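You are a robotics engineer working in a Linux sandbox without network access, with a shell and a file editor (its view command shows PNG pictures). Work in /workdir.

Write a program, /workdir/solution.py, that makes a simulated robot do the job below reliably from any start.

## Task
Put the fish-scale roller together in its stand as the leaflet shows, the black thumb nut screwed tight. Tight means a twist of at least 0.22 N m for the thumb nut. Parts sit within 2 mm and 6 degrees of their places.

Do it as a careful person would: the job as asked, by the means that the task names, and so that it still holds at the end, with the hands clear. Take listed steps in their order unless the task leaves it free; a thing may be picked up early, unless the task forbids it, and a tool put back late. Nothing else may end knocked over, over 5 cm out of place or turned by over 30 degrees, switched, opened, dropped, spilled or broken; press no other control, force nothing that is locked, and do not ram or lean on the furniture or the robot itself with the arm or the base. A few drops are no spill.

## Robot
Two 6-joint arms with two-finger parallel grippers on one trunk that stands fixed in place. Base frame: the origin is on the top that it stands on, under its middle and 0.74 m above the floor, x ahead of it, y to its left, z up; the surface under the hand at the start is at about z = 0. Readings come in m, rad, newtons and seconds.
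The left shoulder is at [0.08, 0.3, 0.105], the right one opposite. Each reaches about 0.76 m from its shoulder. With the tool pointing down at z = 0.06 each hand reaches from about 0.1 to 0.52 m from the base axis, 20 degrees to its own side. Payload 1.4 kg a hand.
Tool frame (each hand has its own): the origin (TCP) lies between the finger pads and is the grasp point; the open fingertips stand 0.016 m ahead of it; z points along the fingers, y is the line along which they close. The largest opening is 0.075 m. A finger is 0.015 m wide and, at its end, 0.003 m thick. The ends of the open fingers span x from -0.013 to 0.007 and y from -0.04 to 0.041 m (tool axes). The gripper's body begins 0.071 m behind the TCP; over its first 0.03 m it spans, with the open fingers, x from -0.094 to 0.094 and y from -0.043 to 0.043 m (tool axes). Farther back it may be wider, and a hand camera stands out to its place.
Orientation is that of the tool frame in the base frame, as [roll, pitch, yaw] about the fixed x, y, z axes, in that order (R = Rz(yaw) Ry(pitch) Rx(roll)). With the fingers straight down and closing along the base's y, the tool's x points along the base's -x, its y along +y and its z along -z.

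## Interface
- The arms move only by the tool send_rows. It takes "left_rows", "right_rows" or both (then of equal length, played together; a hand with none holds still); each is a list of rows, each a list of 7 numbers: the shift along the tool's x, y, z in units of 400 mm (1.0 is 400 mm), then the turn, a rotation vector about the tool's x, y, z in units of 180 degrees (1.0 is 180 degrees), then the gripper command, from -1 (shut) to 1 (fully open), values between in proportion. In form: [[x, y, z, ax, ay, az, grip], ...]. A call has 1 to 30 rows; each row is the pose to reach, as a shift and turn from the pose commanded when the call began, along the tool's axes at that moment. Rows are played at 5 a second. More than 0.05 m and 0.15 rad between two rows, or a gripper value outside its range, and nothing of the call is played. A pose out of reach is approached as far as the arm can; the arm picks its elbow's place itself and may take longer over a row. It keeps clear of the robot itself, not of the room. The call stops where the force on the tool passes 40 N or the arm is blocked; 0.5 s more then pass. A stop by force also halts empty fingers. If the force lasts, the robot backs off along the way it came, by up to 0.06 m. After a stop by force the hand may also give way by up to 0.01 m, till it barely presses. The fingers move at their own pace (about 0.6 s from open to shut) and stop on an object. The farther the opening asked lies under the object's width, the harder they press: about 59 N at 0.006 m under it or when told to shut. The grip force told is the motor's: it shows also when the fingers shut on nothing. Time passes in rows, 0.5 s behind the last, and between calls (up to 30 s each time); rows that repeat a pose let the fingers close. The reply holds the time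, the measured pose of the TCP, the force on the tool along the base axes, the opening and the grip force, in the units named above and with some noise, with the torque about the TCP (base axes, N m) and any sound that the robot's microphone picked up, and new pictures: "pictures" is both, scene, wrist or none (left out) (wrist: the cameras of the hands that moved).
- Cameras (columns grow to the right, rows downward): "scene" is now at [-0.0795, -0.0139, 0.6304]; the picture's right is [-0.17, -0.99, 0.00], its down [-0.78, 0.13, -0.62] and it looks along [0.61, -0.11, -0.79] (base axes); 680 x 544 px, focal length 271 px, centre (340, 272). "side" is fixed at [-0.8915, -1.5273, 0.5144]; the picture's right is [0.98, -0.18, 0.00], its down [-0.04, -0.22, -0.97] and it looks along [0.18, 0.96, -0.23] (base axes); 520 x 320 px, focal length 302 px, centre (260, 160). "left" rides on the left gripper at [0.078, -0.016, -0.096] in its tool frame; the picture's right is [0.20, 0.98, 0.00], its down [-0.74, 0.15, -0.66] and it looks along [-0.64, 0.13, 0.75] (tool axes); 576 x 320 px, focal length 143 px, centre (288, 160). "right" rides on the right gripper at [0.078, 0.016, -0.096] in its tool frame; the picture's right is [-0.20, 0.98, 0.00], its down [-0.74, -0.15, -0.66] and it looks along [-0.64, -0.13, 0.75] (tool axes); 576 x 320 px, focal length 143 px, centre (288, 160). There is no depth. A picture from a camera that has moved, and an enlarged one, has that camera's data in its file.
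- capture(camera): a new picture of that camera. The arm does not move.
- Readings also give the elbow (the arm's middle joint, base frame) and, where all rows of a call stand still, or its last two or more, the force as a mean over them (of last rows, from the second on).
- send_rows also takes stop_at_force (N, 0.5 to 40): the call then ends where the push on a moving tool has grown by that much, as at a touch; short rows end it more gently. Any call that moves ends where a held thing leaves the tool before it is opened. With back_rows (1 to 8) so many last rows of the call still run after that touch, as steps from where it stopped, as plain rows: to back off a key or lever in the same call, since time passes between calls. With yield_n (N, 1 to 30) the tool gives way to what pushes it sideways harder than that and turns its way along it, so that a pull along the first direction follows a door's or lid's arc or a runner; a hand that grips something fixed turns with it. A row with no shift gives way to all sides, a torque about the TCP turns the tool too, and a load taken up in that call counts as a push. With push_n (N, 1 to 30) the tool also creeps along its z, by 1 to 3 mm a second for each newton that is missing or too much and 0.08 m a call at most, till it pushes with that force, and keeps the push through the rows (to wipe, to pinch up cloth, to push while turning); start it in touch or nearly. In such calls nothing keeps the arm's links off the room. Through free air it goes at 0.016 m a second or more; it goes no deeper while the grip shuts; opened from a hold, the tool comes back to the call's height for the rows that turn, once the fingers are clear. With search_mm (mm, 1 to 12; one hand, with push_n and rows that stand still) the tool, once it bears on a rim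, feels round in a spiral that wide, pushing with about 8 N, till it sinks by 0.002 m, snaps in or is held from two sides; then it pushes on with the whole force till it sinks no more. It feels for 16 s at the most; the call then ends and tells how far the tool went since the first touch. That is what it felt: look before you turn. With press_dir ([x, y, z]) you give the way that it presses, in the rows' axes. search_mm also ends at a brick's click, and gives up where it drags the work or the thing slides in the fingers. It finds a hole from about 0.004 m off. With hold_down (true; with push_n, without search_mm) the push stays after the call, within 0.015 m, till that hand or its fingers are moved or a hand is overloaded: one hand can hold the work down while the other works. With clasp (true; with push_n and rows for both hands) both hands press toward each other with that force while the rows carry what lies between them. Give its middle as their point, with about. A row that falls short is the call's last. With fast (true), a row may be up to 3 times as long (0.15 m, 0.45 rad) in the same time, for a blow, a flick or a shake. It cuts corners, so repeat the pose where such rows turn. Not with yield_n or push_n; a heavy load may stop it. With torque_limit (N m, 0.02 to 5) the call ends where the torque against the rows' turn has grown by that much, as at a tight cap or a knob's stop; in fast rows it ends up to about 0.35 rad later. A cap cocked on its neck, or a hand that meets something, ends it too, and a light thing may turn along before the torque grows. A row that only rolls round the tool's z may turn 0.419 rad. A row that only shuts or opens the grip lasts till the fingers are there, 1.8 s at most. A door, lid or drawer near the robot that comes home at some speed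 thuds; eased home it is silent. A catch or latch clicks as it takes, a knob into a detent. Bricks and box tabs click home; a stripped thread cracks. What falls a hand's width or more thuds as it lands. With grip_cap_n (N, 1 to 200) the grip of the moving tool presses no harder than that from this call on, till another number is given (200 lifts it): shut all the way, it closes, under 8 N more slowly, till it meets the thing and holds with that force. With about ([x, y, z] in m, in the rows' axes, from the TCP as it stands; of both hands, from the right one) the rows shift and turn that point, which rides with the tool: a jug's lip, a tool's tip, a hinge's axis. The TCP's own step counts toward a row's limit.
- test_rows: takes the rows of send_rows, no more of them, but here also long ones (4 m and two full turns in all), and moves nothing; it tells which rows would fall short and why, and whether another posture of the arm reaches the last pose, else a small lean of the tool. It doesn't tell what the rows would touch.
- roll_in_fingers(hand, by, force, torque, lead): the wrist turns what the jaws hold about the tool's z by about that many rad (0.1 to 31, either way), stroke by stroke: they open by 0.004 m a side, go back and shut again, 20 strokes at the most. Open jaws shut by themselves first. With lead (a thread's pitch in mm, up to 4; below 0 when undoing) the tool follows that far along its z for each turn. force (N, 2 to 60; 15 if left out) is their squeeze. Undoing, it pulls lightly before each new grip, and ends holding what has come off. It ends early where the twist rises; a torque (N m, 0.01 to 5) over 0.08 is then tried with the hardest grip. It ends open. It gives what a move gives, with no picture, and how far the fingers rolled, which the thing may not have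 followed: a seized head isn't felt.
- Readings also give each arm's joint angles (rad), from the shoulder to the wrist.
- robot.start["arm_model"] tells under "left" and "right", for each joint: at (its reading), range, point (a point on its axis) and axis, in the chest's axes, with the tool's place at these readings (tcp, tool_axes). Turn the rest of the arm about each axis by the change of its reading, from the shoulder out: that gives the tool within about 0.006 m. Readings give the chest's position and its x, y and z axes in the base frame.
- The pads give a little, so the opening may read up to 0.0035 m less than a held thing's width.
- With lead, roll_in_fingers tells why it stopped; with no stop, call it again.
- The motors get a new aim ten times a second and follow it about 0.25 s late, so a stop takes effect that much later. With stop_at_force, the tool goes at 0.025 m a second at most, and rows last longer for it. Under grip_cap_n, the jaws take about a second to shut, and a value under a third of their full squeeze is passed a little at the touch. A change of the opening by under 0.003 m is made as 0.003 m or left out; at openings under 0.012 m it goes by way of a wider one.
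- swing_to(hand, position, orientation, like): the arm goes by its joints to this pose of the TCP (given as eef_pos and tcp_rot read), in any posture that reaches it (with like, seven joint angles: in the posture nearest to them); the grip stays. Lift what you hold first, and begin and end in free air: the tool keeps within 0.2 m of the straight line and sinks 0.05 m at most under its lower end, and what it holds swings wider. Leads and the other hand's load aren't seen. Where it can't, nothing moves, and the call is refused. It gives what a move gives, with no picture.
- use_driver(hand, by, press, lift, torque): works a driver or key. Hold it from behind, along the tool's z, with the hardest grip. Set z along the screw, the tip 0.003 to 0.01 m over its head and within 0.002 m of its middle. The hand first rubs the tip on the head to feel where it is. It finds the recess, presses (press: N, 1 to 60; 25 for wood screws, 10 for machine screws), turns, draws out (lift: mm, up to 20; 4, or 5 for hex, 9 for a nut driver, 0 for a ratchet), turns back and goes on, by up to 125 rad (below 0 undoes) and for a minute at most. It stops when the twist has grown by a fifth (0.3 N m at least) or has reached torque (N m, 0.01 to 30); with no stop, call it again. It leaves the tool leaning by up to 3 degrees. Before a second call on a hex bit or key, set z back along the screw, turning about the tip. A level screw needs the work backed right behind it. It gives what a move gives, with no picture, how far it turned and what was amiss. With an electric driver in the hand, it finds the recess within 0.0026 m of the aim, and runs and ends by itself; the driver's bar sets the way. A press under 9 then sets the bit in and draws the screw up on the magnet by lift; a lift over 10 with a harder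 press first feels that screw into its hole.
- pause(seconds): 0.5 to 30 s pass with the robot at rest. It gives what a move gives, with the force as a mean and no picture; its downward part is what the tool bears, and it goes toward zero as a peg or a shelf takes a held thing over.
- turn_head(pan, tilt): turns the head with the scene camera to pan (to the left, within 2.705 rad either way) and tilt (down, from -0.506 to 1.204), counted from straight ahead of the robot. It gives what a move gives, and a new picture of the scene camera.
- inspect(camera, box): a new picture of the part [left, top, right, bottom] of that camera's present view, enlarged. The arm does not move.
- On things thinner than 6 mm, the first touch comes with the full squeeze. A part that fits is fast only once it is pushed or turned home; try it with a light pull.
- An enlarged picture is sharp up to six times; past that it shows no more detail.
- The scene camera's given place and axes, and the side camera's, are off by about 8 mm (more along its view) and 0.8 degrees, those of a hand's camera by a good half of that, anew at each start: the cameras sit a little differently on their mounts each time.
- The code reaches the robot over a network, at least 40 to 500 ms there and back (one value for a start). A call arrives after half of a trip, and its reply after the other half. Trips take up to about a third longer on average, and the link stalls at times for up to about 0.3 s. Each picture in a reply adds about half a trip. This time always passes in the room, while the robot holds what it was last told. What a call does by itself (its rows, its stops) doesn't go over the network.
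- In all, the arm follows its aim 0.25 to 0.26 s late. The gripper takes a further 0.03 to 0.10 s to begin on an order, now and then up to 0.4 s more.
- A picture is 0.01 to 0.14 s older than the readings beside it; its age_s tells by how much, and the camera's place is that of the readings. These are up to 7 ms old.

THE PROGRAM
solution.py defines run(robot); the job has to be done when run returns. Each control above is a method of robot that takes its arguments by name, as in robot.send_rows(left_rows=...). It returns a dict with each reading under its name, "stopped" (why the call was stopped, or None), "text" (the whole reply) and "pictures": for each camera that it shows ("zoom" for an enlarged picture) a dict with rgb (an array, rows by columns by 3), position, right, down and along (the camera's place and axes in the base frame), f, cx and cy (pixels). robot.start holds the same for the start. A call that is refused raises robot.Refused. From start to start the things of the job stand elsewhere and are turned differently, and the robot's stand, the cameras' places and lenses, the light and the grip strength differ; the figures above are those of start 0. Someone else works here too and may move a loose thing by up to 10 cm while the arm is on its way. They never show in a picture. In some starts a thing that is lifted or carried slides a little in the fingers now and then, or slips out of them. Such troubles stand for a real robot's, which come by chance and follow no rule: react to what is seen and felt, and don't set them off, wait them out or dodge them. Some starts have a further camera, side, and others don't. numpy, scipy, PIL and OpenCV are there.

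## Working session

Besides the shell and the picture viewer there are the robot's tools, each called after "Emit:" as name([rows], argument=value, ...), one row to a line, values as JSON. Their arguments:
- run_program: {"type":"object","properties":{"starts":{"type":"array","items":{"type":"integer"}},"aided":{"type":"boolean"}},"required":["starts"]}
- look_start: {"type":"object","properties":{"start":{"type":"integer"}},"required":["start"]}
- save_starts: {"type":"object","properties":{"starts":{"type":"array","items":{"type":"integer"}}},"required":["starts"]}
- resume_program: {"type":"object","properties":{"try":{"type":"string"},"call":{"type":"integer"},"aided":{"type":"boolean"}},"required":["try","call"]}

Start 0 reads:
t: 0.0
left_eef_pos: [0.3961, 0.2952, 0.1204]
left_tcp_rot: [-3.133, -0.009, 3.141]
left_contact_force: [0.5, 0.8, -1.5]
left_ft_torque: [-0.04, -0.04, 0.04]
left_finger_gap: 0.075
left_grasp_force: 0.1
left_joint angles: [0.009, 0.431, 0.0, 1.319, 1.4, 1.562, 0.009]
left_elbow: [0.1901, 0.299, 0.345]
right_eef_pos: [0.3963, -0.2954, 0.1237]
right_tcp_rot: [3.135, -0.021, -3.138]
right_contact_force: [0.8, 0.6, -1.2]
right_ft_torque: [0.0, -0.02, 0.02]
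right_finger_gap: 0.075
right_grasp_force: 0.0
right_joint angles: [0.009, 0.447, 0.0, 1.286, 1.429, 1.564, 0.007]
right_elbow: [0.1939, -0.299, 0.343]
chest position: [0.0, 0.0002, 0.105]
chest axes: [[1.0, 0.0, 0.0], [0.0, 1.0, 0.0], [0.0, 0.0, 1.0]]
head pan, tilt: [-0.171, 0.906]
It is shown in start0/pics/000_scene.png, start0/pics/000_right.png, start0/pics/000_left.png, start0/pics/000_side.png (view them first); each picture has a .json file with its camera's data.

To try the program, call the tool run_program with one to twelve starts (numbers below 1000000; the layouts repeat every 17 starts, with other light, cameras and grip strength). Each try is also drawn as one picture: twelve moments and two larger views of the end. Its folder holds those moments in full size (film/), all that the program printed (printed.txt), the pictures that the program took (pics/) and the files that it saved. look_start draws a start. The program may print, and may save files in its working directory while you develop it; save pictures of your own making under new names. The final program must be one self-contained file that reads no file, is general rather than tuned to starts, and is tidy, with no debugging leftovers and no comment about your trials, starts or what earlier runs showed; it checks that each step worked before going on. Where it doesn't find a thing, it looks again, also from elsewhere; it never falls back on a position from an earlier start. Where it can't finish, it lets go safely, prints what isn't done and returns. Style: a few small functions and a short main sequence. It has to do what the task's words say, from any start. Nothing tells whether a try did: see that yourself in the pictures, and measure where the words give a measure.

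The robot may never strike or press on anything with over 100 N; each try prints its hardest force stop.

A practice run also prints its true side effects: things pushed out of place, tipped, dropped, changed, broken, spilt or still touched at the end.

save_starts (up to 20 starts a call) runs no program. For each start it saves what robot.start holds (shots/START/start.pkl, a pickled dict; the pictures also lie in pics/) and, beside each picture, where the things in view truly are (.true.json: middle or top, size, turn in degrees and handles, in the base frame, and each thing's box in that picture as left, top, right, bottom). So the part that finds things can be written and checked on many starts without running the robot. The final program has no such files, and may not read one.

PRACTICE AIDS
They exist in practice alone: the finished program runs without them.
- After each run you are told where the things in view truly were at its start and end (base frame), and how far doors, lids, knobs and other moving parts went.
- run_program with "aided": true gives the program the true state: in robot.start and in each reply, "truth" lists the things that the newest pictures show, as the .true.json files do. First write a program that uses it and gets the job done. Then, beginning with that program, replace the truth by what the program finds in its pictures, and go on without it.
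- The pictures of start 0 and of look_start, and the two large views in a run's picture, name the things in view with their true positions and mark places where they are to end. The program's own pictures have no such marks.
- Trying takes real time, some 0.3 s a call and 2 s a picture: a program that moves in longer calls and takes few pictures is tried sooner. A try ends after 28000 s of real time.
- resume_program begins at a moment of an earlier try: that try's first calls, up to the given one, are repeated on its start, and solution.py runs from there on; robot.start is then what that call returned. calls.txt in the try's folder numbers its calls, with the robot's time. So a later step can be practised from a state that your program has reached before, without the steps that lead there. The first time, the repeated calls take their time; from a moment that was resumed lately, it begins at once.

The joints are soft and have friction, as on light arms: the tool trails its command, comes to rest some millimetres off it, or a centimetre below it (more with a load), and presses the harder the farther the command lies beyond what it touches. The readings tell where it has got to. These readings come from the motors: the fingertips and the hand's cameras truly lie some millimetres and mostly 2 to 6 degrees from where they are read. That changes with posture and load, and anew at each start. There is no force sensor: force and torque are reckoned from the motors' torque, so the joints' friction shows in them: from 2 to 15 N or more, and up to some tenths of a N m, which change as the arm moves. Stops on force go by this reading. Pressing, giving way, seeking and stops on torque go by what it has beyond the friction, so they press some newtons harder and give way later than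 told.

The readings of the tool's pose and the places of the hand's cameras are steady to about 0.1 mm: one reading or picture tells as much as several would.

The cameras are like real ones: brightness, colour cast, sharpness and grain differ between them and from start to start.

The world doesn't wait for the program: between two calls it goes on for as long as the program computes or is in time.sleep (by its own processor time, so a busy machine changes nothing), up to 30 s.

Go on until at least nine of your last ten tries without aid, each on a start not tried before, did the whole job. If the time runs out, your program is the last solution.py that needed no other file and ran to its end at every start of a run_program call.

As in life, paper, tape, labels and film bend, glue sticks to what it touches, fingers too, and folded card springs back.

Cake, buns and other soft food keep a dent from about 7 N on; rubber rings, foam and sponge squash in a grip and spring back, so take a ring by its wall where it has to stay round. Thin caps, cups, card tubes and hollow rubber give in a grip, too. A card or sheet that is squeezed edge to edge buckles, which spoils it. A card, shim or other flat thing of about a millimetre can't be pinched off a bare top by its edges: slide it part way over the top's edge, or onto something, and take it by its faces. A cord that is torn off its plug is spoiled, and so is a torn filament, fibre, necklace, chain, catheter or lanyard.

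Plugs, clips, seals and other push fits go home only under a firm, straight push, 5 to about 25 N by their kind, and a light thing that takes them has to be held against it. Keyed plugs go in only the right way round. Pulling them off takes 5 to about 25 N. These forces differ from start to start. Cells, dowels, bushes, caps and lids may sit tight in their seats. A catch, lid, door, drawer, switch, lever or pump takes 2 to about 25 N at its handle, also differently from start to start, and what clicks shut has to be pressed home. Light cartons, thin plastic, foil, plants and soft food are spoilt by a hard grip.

```bash
cd /workdir; ls -laR . | head -50; cat start0/pics/*.json | head -150; nproc; free -g; python3 -c "import cv2, scipy, numpy; print(cv2.__version__, scipy.__version__, numpy.__version__)"
```

```text
.:
total 16
drwxr-xr-x  4 agent agent 4096 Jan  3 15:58 .
drwxr-xr-x 22 root  root  4096 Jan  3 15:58 ..
drwxr-xr-x  2 agent agent 4096 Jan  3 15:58 pics
drwxr-xr-x  3 agent agent 4096 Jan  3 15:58 start0

./pics:
total 8
drwxr-xr-x 2 agent agent 4096 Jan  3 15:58 .
drwxr-xr-x 4 agent agent 4096 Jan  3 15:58 ..

./start0:
total 12
drwxr-xr-x 3 agent agent 4096 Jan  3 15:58 .
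drwxr-xr-x 4 agent agent 4096 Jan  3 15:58 ..
drwxr-xr-x 2 agent agent 4096 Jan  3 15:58 pics

./start0/pics:
total 1308
drwxr-xr-x 2 agent agent   4096 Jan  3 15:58 .
drwxr-xr-x 3 agent agent   4096 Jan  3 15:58 ..
-rw-r--r-- 1 agent agent    198 Jan  1  1970 000_left.json
-rw-r--r-- 1 agent agent 214297 Jan  1  1970 000_left.png
-rw-r--r-- 1 agent agent    200 Jan  1  1970 000_right.json
-rw-r--r-- 1 agent agent 263277 Jan  1  1970 000_right.png
-rw-r--r-- 1 agent agent    201 Jan  1  1970 000_scene.json
-rw-r--r-- 1 agent agent 578102 Jan  1  1970 000_scene.png
-rw-r--r-- 1 agent agent    197 Jan  1  1970 000_side.json
-rw-r--r-- 1 agent agent 247301 Jan  1  1970 000_side.png
{"position": [0.319, 0.2794, 0.2174], "right": [-0.2026, 0.9793, -0.0072], "down": [0.7443, 0.1588, 0.6488], "along": [0.6364, 0.1261, -0.7609], "f": 142.7, "cx": 288.0, "cy": 160.0, "age_s": 0.037}{"position": [0.3205, -0.2797, 0.2213], "right": [0.2004, 0.9797, 0.0016], "down": [0.7528, -0.1551, 0.6398], "along": [0.6271, -0.1271, -0.7685], "f": 142.7, "cx": 288.0, "cy": 160.0, "age_s": 0.047}{"position": [-0.0795, -0.0139, 0.6304], "right": [-0.1702, -0.9854, 0.0], "down": [-0.7752, 0.1339, -0.6174], "along": [0.6084, -0.1051, -0.7867], "f": 270.6, "cx": 340.0, "cy": 272.0, "age_s": 0.027}{"position": [-0.8915, -1.5273, 0.5144], "right": [0.983, -0.1838, 0.0], "down": [-0.0414, -0.2212, -0.9744], "along": [0.1791, 0.9578, -0.225], "f": 302.0, "cx": 260.0, "cy": 160.0, "age_s": 0.05}2
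               total        used        free      shared  buff/cache   available
Mem:               3           0           3           0           0           3
Swap:              0           0           0
4.12.0 1.16.1 2.3.5
```

View /workdir/start0/pics/000_scene.png

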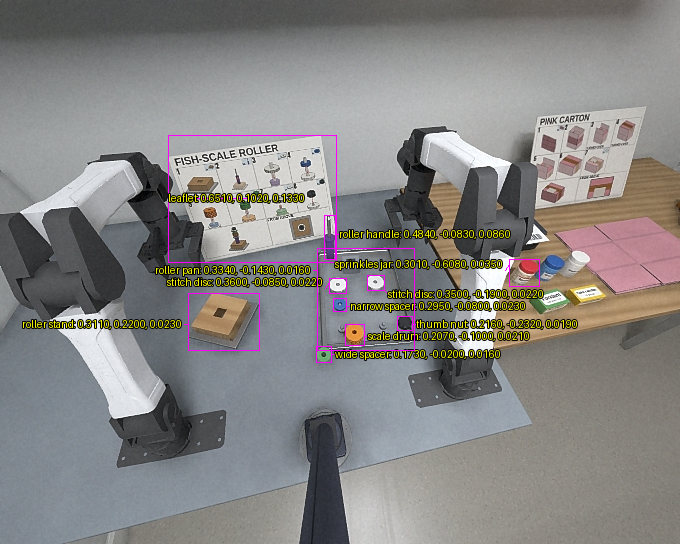

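View /workdir/start0/pics/000_right.png

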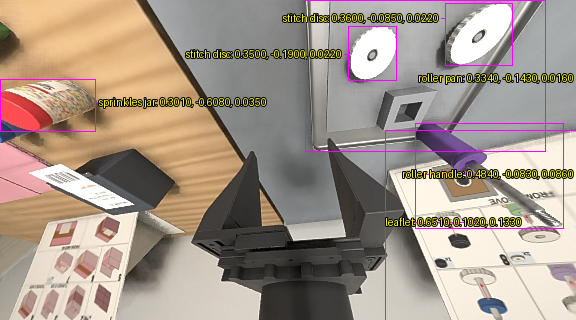

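View /workdir/start0/pics/000_left.png

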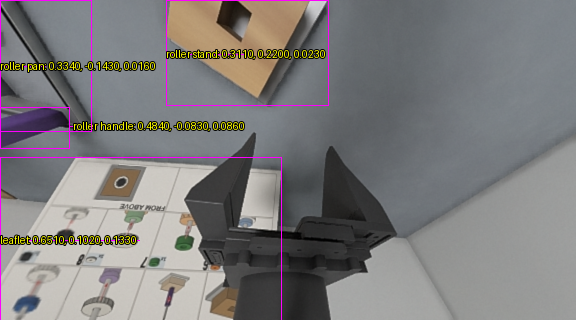

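View /workdir/start0/pics/000_side.png

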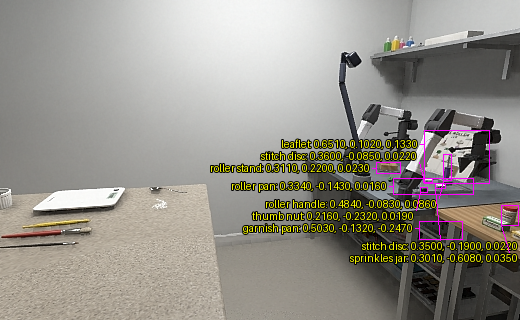

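Emit:
save_starts(starts=[0,1,2,3,4,5,6,7,8,9,10,11,12,13,14,15,16])

```text
shots/0: start.pkl, pics/000_scene.true.json, pics/000_right.true.json, pics/000_left.true.json, pics/000_side.true.json
shots/1: start.pkl, pics/000_scene.true.json, pics/000_right.true.json, pics/000_left.true.json, pics/000_side.true.json
shots/2: start.pkl, pics/000_scene.true.json, pics/000_right.true.json, pics/000_left.true.json, pics/000_side.true.json
shots/3: start.pkl, pics/000_scene.true.json, pics/000_right.true.json, pics/000_left.true.json, pics/000_side.true.json
shots/4: start.pkl, pics/000_scene.true.json, pics/000_right.true.json, pics/000_left.true.json, pics/000_side.true.json
shots/5: start.pkl, pics/000_scene.true.json, pics/000_right.true.json, pics/000_left.true.json, pics/000_side.true.json
shots/6: start.pkl, pics/000_scene.true.json, pics/000_right.true.json, pics/000_left.true.json, pics/000_side.true.json
shots/7: start.pkl, pics/000_scene.true.json, pics/000_right.true.json, pics/000_left.true.json, pics/000_side.true.json
shots/8: start.pkl, pics/000_scene.true.json, pics/000_right.true.json, pics/000_left.true.json, pics/000_side.true.json
shots/9: start.pkl, pics/000_scene.true.json, pics/000_right.true.json, pics/000_left.true.json, pics/000_side.true.json
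shots/10: start.pkl, pics/000_scene.true.json, pics/000_right.true.json, pics/000_left.true.json, pics/000_side.true.json
shots/11: start.pkl, pics/000_scene.true.json, pics/000_right.true.json, pics/000_left.true.json, pics/000_side.true.json
shots/12: start.pkl, pics/000_scene.true.json, pics/000_right.true.json, pics/000_left.true.json, pics/000_side.true.json
shots/13: start.pkl, pics/000_scene.true.json, pics/000_right.true.json, pics/000_left.true.json, pics/000_side.true.json
shots/14: start.pkl, pics/000_scene.true.json, pics/000_right.true.json, pics/000_left.true.json, pics/000_side.true.json
shots/15: start.pkl, pics/000_scene.true.json, pics/000_right.true.json, pics/000_left.true.json, pics/000_side.true.json
shots/16: start.pkl, pics/000_scene.true.json, pics/000_right.true.json, pics/000_left.true.json, pics/000_side.true.json
```

```bash
cd /workdir; cat > solution.py <<'EOF'
import numpy as np, pickle
from PIL import Image
def run(robot):
    s = robot.start
    for k,v in s.items():
        if k!='pictures': print(k, v)
    print([m for m in dir(robot) if not m.startswith('_')])
    for i,b in enumerate([[165,130,340,270],[165,150,255,220],[245,140,335,210],[180,195,270,265],[250,185,340,255],[305,205,425,365],[180,280,270,360]]):
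        r = robot.inspect(camera='scene', box=b)
        print({k:v for k,v in r.items() if k!='pictures'})
        for k,p in r['pictures'].items():
            print(k, {a:b for a,b in p.items() if a!='rgb'}, p['rgb'].shape)
            Image.fromarray(p['rgb']).save(f'z{i}.png')
EOF
```

```text
(no output)
```

Emit:
run_program(starts=[0], aided=true)

```text
start 0: the program ran to its end; ended at 2 s after 7 calls; force stops 0; side effects: none; picture: runs/002_start0/film.png
truly, at the start (base frame, m): roller stand middle [0.311, 0.22, 0.023], turned -114.0 degrees; roller handle middle [0.484, -0.083, 0.086], turned -97.0 degrees; stitch disc middle [0.35, -0.19, 0.022], turned -95.0 degrees; narrow spacer middle [0.295, -0.08, 0.023], turned -95.0 degrees; scale drum middle [0.207, -0.1, 0.021], turned 101.0 degrees; wide spacer middle [0.173, -0.02, 0.016], turned -167.0 degrees; stitch disc middle [0.36, -0.085, 0.022], turned -95.0 degrees; thumb nut middle [0.216, -0.232, 0.019], turned 117.0 degrees; roller pan middle [0.334, -0.143, 0.016], turned -95.0 degrees; leaflet middle [0.651, 0.102, 0.133], turned -83.0 degrees; sprinkles jar middle [0.301, -0.608, 0.035], turned -93.0 degrees; garnish pan middle [0.503, -0.132, -0.247], turned -88.0 degrees
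truly, at the end (base frame, m): roller stand middle [0.311, 0.22, 0.023], turned -114.0 degrees; roller handle middle [0.484, -0.083, 0.086], turned -97.0 degrees; stitch disc middle [0.35, -0.19, 0.022], turned -95.0 degrees; narrow spacer middle [0.295, -0.08, 0.023], turned -95.0 degrees; scale drum middle [0.207, -0.1, 0.021], turned 101.0 degrees; wide spacer middle [0.173, -0.02, 0.016], turned -167.0 degrees; stitch disc middle [0.36, -0.085, 0.022], turned -95.0 degrees; thumb nut middle [0.216, -0.232, 0.019], turned 117.0 degrees; roller pan middle [0.334, -0.143, 0.016], turned -95.0 degrees; leaflet middle [0.651, 0.102, 0.133], turned -83.0 degrees; sprinkles jar middle [0.301, -0.608, 0.035], turned -93.0 degrees; garnish pan middle [0.503, -0.132, -0.247], turned -88.0 degrees
 pan', 'centre': [0.503, -0.132, -0.247], 'size': [0.23, 0.32, 0.026], 'yaw': -88.0, 'tilt': 0, 'foot_top_z': [-0.26, -0.234]}]}
zoom {'position': array([-0.0795, -0.0139,  0.6304]), 'right': array([-0.1702, -0.9854,  0.    ]), 'down': array([-0.7752,  0.1339, -0.6174]), 'along': array([ 0.6084, -0.1051, -0.7867]), 'f': 920.2, 'cx': 255.0, 'cy': 227.8, 'age_s': 0.025} (544, 680, 3)
{'stopped': None, 'text': '6.80 times; it has an f, cx and cy of its own', '6.80 times; it has an f, cx and cy of its own': '', 'truth': [{'name': 'roller stand', 'centre': [0.311, 0.22, 0.023], 'size': [0.13, 0.13, 0.045], 'yaw': -114.0, 'tilt': 0, 'foot_top_z': [0.0, 0.045]}, {'name': 'roller handle', 'centre': [0.484, -0.083, 0.086], 'size': [0.032, 0.032, 0.164], 'yaw': -97.0, 'tilt': 0, 'foot_top_z': [0.004, 0.168]}, {'name': 'stitch disc', 'centre': [0.35, -0.19, 0.022], 'size': [0.048, 0.048, 0.008], 'yaw': -95.0, 'tilt': 0, 'foot_top_z': [0.018, 0.026]}, {'name': 'narrow spacer', 'centre': [0.295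, -0.08, 0.023], 'size': [0.034, 0.034, 0.01], 'yaw': -95.0, 'tilt': 0, 'foot_top_z': [0.018, 0.028]}, {'name': 'scale drum', 'centre': [0.207, -0.1, 0.021], 'size': [0.045, 0.045, 0.026], 'yaw': 101.0, 'tilt': 0, 'foot_top_z': [0.008, 0.034]}, {'name': 'wide spacer', 'centre': [0.173, -0.02, 0.016], 'size': [0.034, 0.034, 0.016], 'yaw': -167.0, 'tilt': 33, 'foot_top_z': [-0.002, 0.034]}, {'name': 'stitch disc', 'centre': [0.36, -0.085, 0.022], 'size': [0.048, 0.048, 0.008], 'yaw': -95.0, 'tilt': 0, 'foot_top_z': [0.018, 0.026]}, {'name': 'thumb nut', 'centre': [0.216, -0.232, 0.019], 'size': [0.034, 0.034, 0.02], 'yaw': 117.0, 'tilt': 5, 'foot_top_z': [0.007, 0.031]}, {'name': 'roller pan', 'centre': [0.334, -0.143, 0.016], 'size': [0.23, 0.32, 0.032], 'yaw': -95.0, 'tilt': 0, 'foot_top_z': [0.0, 0.032]}, {'name': 'leaflet', 'centre': [0.651, 0.102, 0.133], 'size': [0.42, 0.193, 0.265], 'yaw': -83.0, 'tilt': 0, 'foot_top_z': [0.0, 0.265]}, {'name': 'sprinkles jar', 'centre': [0.301, -0.608, 0.035], 'size': [0.044, 0.044, 0.069], 'yaw': -93.0, 'tilt': 0, 'foot_top_z': [0.0, 0.069]}, {'name': 'garnish pan', 'centre': [0.503, -0.132, -0.247], 'size': [0.23, 0.32, 0.026], 'yaw': -88.0, 'tilt': 0, 'foot_top_z': [-0.26, -0.234]}]}
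zoom {'position': array([-0.0795, -0.0139,  0.6304]), 'right': array([-0.1702, -0.9854,  0.    ]), 'down': array([-0.7752,  0.1339, -0.6174]), 'along': array([ 0.6084, -0.1051, -0.7867]), 'f': 1840.3, 'cx': 1122.0, 'cy': -54.4, 'age_s': 0.055} (544, 680, 3)
```

```bash
cd /workdir; ls -R runs/002_start0; head -c 7000 runs/002_start0/printed.txt; cat runs/002_start0/calls.txt
```

```text
runs/002_start0:
calls.txt
film
film.png
pics
printed.txt
solution.py
z0.png
z1.png
z2.png
z3.png
z4.png
z5.png
z6.png

runs/002_start0/film:
00_0s.png
01_0s.png
02_0s.png
03_0s.png
04_0s.png
05_0s.png
06_2s.png
07_2s.png
08_2s.png
09_2s.png
10_2s.png
11_2s.png

runs/002_start0/pics:
000_left.json
000_left.png
000_right.json
000_right.png
000_scene.json
000_scene.png
000_side.json
000_side.png
001_zoom.json
001_zoom.png
002_zoom.json
002_zoom.png
003_zoom.json
003_zoom.png
004_zoom.json
004_zoom.png
005_zoom.json
005_zoom.png
006_zoom.json
006_zoom.png
007_zoom.json
007_zoom.png
stopped None
text t: 0.0
left_eef_pos: [0.3961, 0.2952, 0.1204]
left_tcp_rot: [-3.133, -0.009, 3.141]
left_contact_force: [0.5, 0.8, -1.5]
left_ft_torque: [-0.04, -0.04, 0.04]
left_finger_gap: 0.075
left_grasp_force: 0.1
left_joint angles: [0.009, 0.431, 0.0, 1.319, 1.4, 1.562, 0.009]
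left_elbow: [0.1901, 0.299, 0.345]
right_eef_pos: [0.3963, -0.2954, 0.1237]
right_tcp_rot: [3.135, -0.021, -3.138]
right_contact_force: [0.8, 0.6, -1.2]
right_ft_torque: [0.0, -0.02, 0.02]
right_finger_gap: 0.075
right_grasp_force: 0.0
right_joint angles: [0.009, 0.447, 0.0, 1.286, 1.429, 1.564, 0.007]
right_elbow: [0.1939, -0.299, 0.343]
chest position: [0.0, 0.0002, 0.105]
chest axes: [[1.0, 0.0, 0.0], [0.0, 1.0, 0.0], [0.0, 0.0, 1.0]]
head pan, tilt: [-0.171, 0.906]
t 0.0
left_eef_pos [0.3961, 0.2952, 0.1204]
left_tcp_rot [-3.133, -0.009, 3.141]
left_contact_force [0.5, 0.8, -1.5]
left_ft_torque [-0.04, -0.04, 0.04]
left_finger_gap 0.075
left_grasp_force 0.1
left_joint angles [0.009, 0.431, 0.0, 1.319, 1.4, 1.562, 0.009]
left_elbow [0.1901, 0.299, 0.345]
right_eef_pos [0.3963, -0.2954, 0.1237]
right_tcp_rot [3.135, -0.021, -3.138]
right_contact_force [0.8, 0.6, -1.2]
right_ft_torque [0.0, -0.02, 0.02]
right_finger_gap 0.075
right_grasp_force 0.0
right_joint angles [0.009, 0.447, 0.0, 1.286, 1.429, 1.564, 0.007]
right_elbow [0.1939, -0.299, 0.343]
chest position [0.0, 0.0002, 0.105]
chest axes [[1.0, 0.0, 0.0], [0.0, 1.0, 0.0], [0.0, 0.0, 1.0]]
head pan, tilt [-0.171, 0.906]
truth [{'name': 'roller stand', 'centre': [0.311, 0.22, 0.023], 'size': [0.13, 0.13, 0.045], 'yaw': -114.0, 'tilt': 0, 'foot_top_z': [0.0, 0.045]}, {'name': 'roller handle', 'centre': [0.484, -0.083, 0.086], 'size': [0.032, 0.032, 0.164], 'yaw': -97.0, 'tilt': 0, 'foot_top_z': [0.004, 0.168]}, {'name': 'stitch disc', 'centre': [0.35, -0.19, 0.022], 'size': [0.048, 0.048, 0.008], 'yaw': -95.0, 'tilt': 0, 'foot_top_z': [0.018, 0.026]}, {'name': 'narrow spacer', 'centre': [0.295, -0.08, 0.023], 'size': [0.034, 0.034, 0.01], 'yaw': -95.0, 'tilt': 0, 'foot_top_z': [0.018, 0.028]}, {'name': 'scale drum',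 'centre': [0.207, -0.1, 0.021], 'size': [0.045, 0.045, 0.026], 'yaw': 101.0, 'tilt': 0, 'foot_top_z': [0.008, 0.034]}, {'name': 'wide spacer', 'centre': [0.173, -0.02, 0.016], 'size': [0.034, 0.034, 0.016], 'yaw': -167.0, 'tilt': 33, 'foot_top_z': [-0.002, 0.034]}, {'name': 'stitch disc', 'centre': [0.36, -0.085, 0.022], 'size': [0.048, 0.048, 0.008], 'yaw': -95.0, 'tilt': 0, 'foot_top_z': [0.018, 0.026]}, {'name': 'thumb nut', 'centre': [0.216, -0.232, 0.019], 'size': [0.034, 0.034, 0.02], 'yaw': 117.0, 'tilt': 5, 'foot_top_z': [0.007, 0.031]}, {'name': 'roller pan', 'centre': [0.334, -0.143, 0.016], 'size': [0.23, 0.32, 0.032], 'yaw': -95.0, 'tilt': 0, 'foot_top_z': [0.0, 0.032]}, {'name': 'leaflet', 'centre': [0.651, 0.102, 0.133], 'size': [0.42, 0.193, 0.265], 'yaw': -83.0, 'tilt': 0, 'foot_top_z': [0.0, 0.265]}, {'name': 'sprinkles jar', 'centre': [0.301, -0.608, 0.035], 'size': [0.044, 0.044, 0.069], 'yaw': -93.0, 'tilt': 0, 'foot_top_z': [0.0, 0.069]}, {'name': 'garnish pan', 'centre': [0.503, -0.132, -0.247], 'size': [0.23, 0.32, 0.026], 'yaw': -88.0, 'tilt': 0, 'foot_top_z': [-0.26, -0.234]}]
arm_model {'left': {'at': [0.0089, 0.43145, 0.0, 1.31895, 1.39923, 1.5619, 0.0089], 'range': [[-2.58309, 3.01942], [-1.53589, 2.05949], [0.0, 0.0], [0.03491, 3.05433], [-1.53589, 1.53589], [0.03491, 3.10669], [-2.05949, 2.05949]], 'point': [[0.06, 0.3, -0.0409], [0.08, 0.2998, 0.0], [0.08, 0.2998, 0.0], [0.1904, 0.2988, 0.2398], [0.4422, 0.2966, 0.2551], [0.4811, 0.2963, 0.1808], [0.4413, 0.2963, 0.1458]], 'axis': [[0.0, 0.0, -1.0], [0.0089, 1.0, 0.0], [0.0, 0.0, 0.0], [0.0089, 1.0, 0.0], [0.0089, 1.0, 0.0], [0.9999, -0.0089, -0.0081], [0.0082, 0.0089, 0.9999]], 'slides': [False, False, False, False, False, False, False], 'tcp': [0.3962, 0.2951, 0.0152], 'tool_axes': [[-1.0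, -0.0001, 0.0082], [-0.0001, 1.0, -0.0089], [-0.0082, -0.0089, -0.9999]]}, 'right': {'at': [0.00925, 0.44628, 0.0, 1.28648, 1.42977, 1.56416, 0.00663], 'range': [[-2.58309, 3.01942], [-1.53589, 2.05949], [0.0, 0.0], [0.03491, 3.05433], [-1.53589, 1.53589], [0.03491, 3.10669], [-2.05949, 2.05949]], 'point': [[0.06, -0.3, -0.0409], [0.08, -0.2998, 0.0], [0.08, -0.2998, 0.0], [0.1939, -0.2987, 0.2382], [0.4454, -0.2964, 0.2579], [0.4833, -0.2961, 0.1831], [0.4431, -0.2962, 0.1486]], 'axis': [[0.0, 0.0, 1.0], [-0.0093, 1.0, 0.0], [0.0, 0.0, 0.0], [-0.0093, 1.0, 0.0], [-0.0093, 1.0, 0.0], [-0.9997, -0.0093, 0.021], [-0.0211, 0.0064, -0.9998]], 'slides': [False, False, False, False, False, False, False], 'tcp': [0.3963, -0.2955, 0.0186], 'tool_axes': [[-0.9998, -0.0027, 0.0211], [-0.0026, 1.0, 0.0065], [-0.0211, 0.0064, -0.9998]]}}
['Refused', 'start']
{'stopped': None, 'text': '3.89 times; it has an f, cx and cy of its own', '3.89 times; it has an f, cx and cy of its own': '', 'truth': [{'name': 'roller stand', 'centre': [0.311, 0.22, 0.023], 'size': [0.13, 0.13, 0.045], 'yaw': -114.0, 'tilt': 0, 'foot_top_z': [0.0, 0.045]}, {'name': 'roller handle', 'centre': [0.484, -0.083, 0.086], 'size': [0.032, 0.032, 0.164], 'yaw': -97.0, 'tilt': 0, 'foot_top_z': [0.004, 0.168]}, {'name': 'stitch disc', 'centre': [0.35, -0.19, 0.022], 'size': [0.048, 0.048, 0.008], 'yaw': -95.0, 'tilt': 0, 'foot_top_z': [0.018, 0.026]}, {'name': 'narrow spacer', 'centre': [0.295, -0.08, 0.023], 'size': [0.034, 0.034, 0.01], 'yaw': -95.0, 'tilt': 0, 'foot_top_z': [0.018, 0.028]}, {'name': 'scale drum', 'centre': [0.207, -0.1, 0.021], 'size': [0.045, 0.045, 0.026], 'yaw': 101.0, 'tilt': 0, 'foot_top_z': [0.008, 0.034]}, {'name': 'wide spacer', 'centre': [0.173, -0.02, 0.016], 'size': [0.034, 0.034, 0.016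], 'yaw': -167.0, 'tilt': 33, 'foot_top_z': [-0.002, 0.034]}, {'name': 'stitch disc', 'centre': [0.36, -0.085, 0.022], 'size': [0.048, 0.048, 0.008], 'yaw': -95.0, 'tilt': 0, 'foot_top_z': [0.018, 0.026]}, {'name': 'thumb nut', 'centre': [0.216, -0.232, 0.019], 'size': [0.034, 0.034, 0.02], 'yaw': 117.0, 'tilt': 5, 'foot_top_z': [0.007, 0.031]}, {'name': 'roller pan', 'centre': [0.334, -0.143, 0.016], 'size': [0.23, 0.32, 0.032], 'yaw': -95.0, 'tilt': 0, 'foot_top_z': [0.0, 0.032]}, {'name': 'leaflet', 'centre': [0.651, 0.102, 0.133], 'size': [0.42, 0.193, 0.265], 'yaw': -83.0, 'tilt': 0, 'foot_top_z': [0.0, 0.265]}, {'name': 'sprinkles jar', 'centre': [0.301, -0.608, 0.035], 'size': [0.044, 0.044, 0.069], 'yaw': -93.0, 'tilt': 0, 'foot_top_z': [0.0, 0.069]}, {'name': 'garnish pan', 'centre': [0.503, -0.132, -0.247], 'size': [0.23, 0.32, 0.026], 'yaw': -88.0, 'tilt': 0, 'foot_top_z': [-0.26, -0.234]}]}
zoom {'position': array([-0.0795, -0.0139,  0.6304]), 'right': array([-0.1702, -0.9854,  0.    ]), 'down': array([-0.7752,  0.1339, -0.6174]), 'along': array([ 0.6084, -0.1051, -0.7867]), 'f': 1051.6, 'cx': 680.0, 'cy': 551.8, 'age_s': 0.031} (544, 680, 3)
{'stopped': None, 'text': '7.56 times; it has an f, cx and cy of its own', '7.56 times; it has an f, cx and cy of its own': '', 'truth': 1 0.1 s inspect
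2 0.4 s inspect
3 0.7 s inspect
4 1.1 s inspect
5 1.4 s inspect
6 1.7 s inspect
7 2.1 s inspect
```

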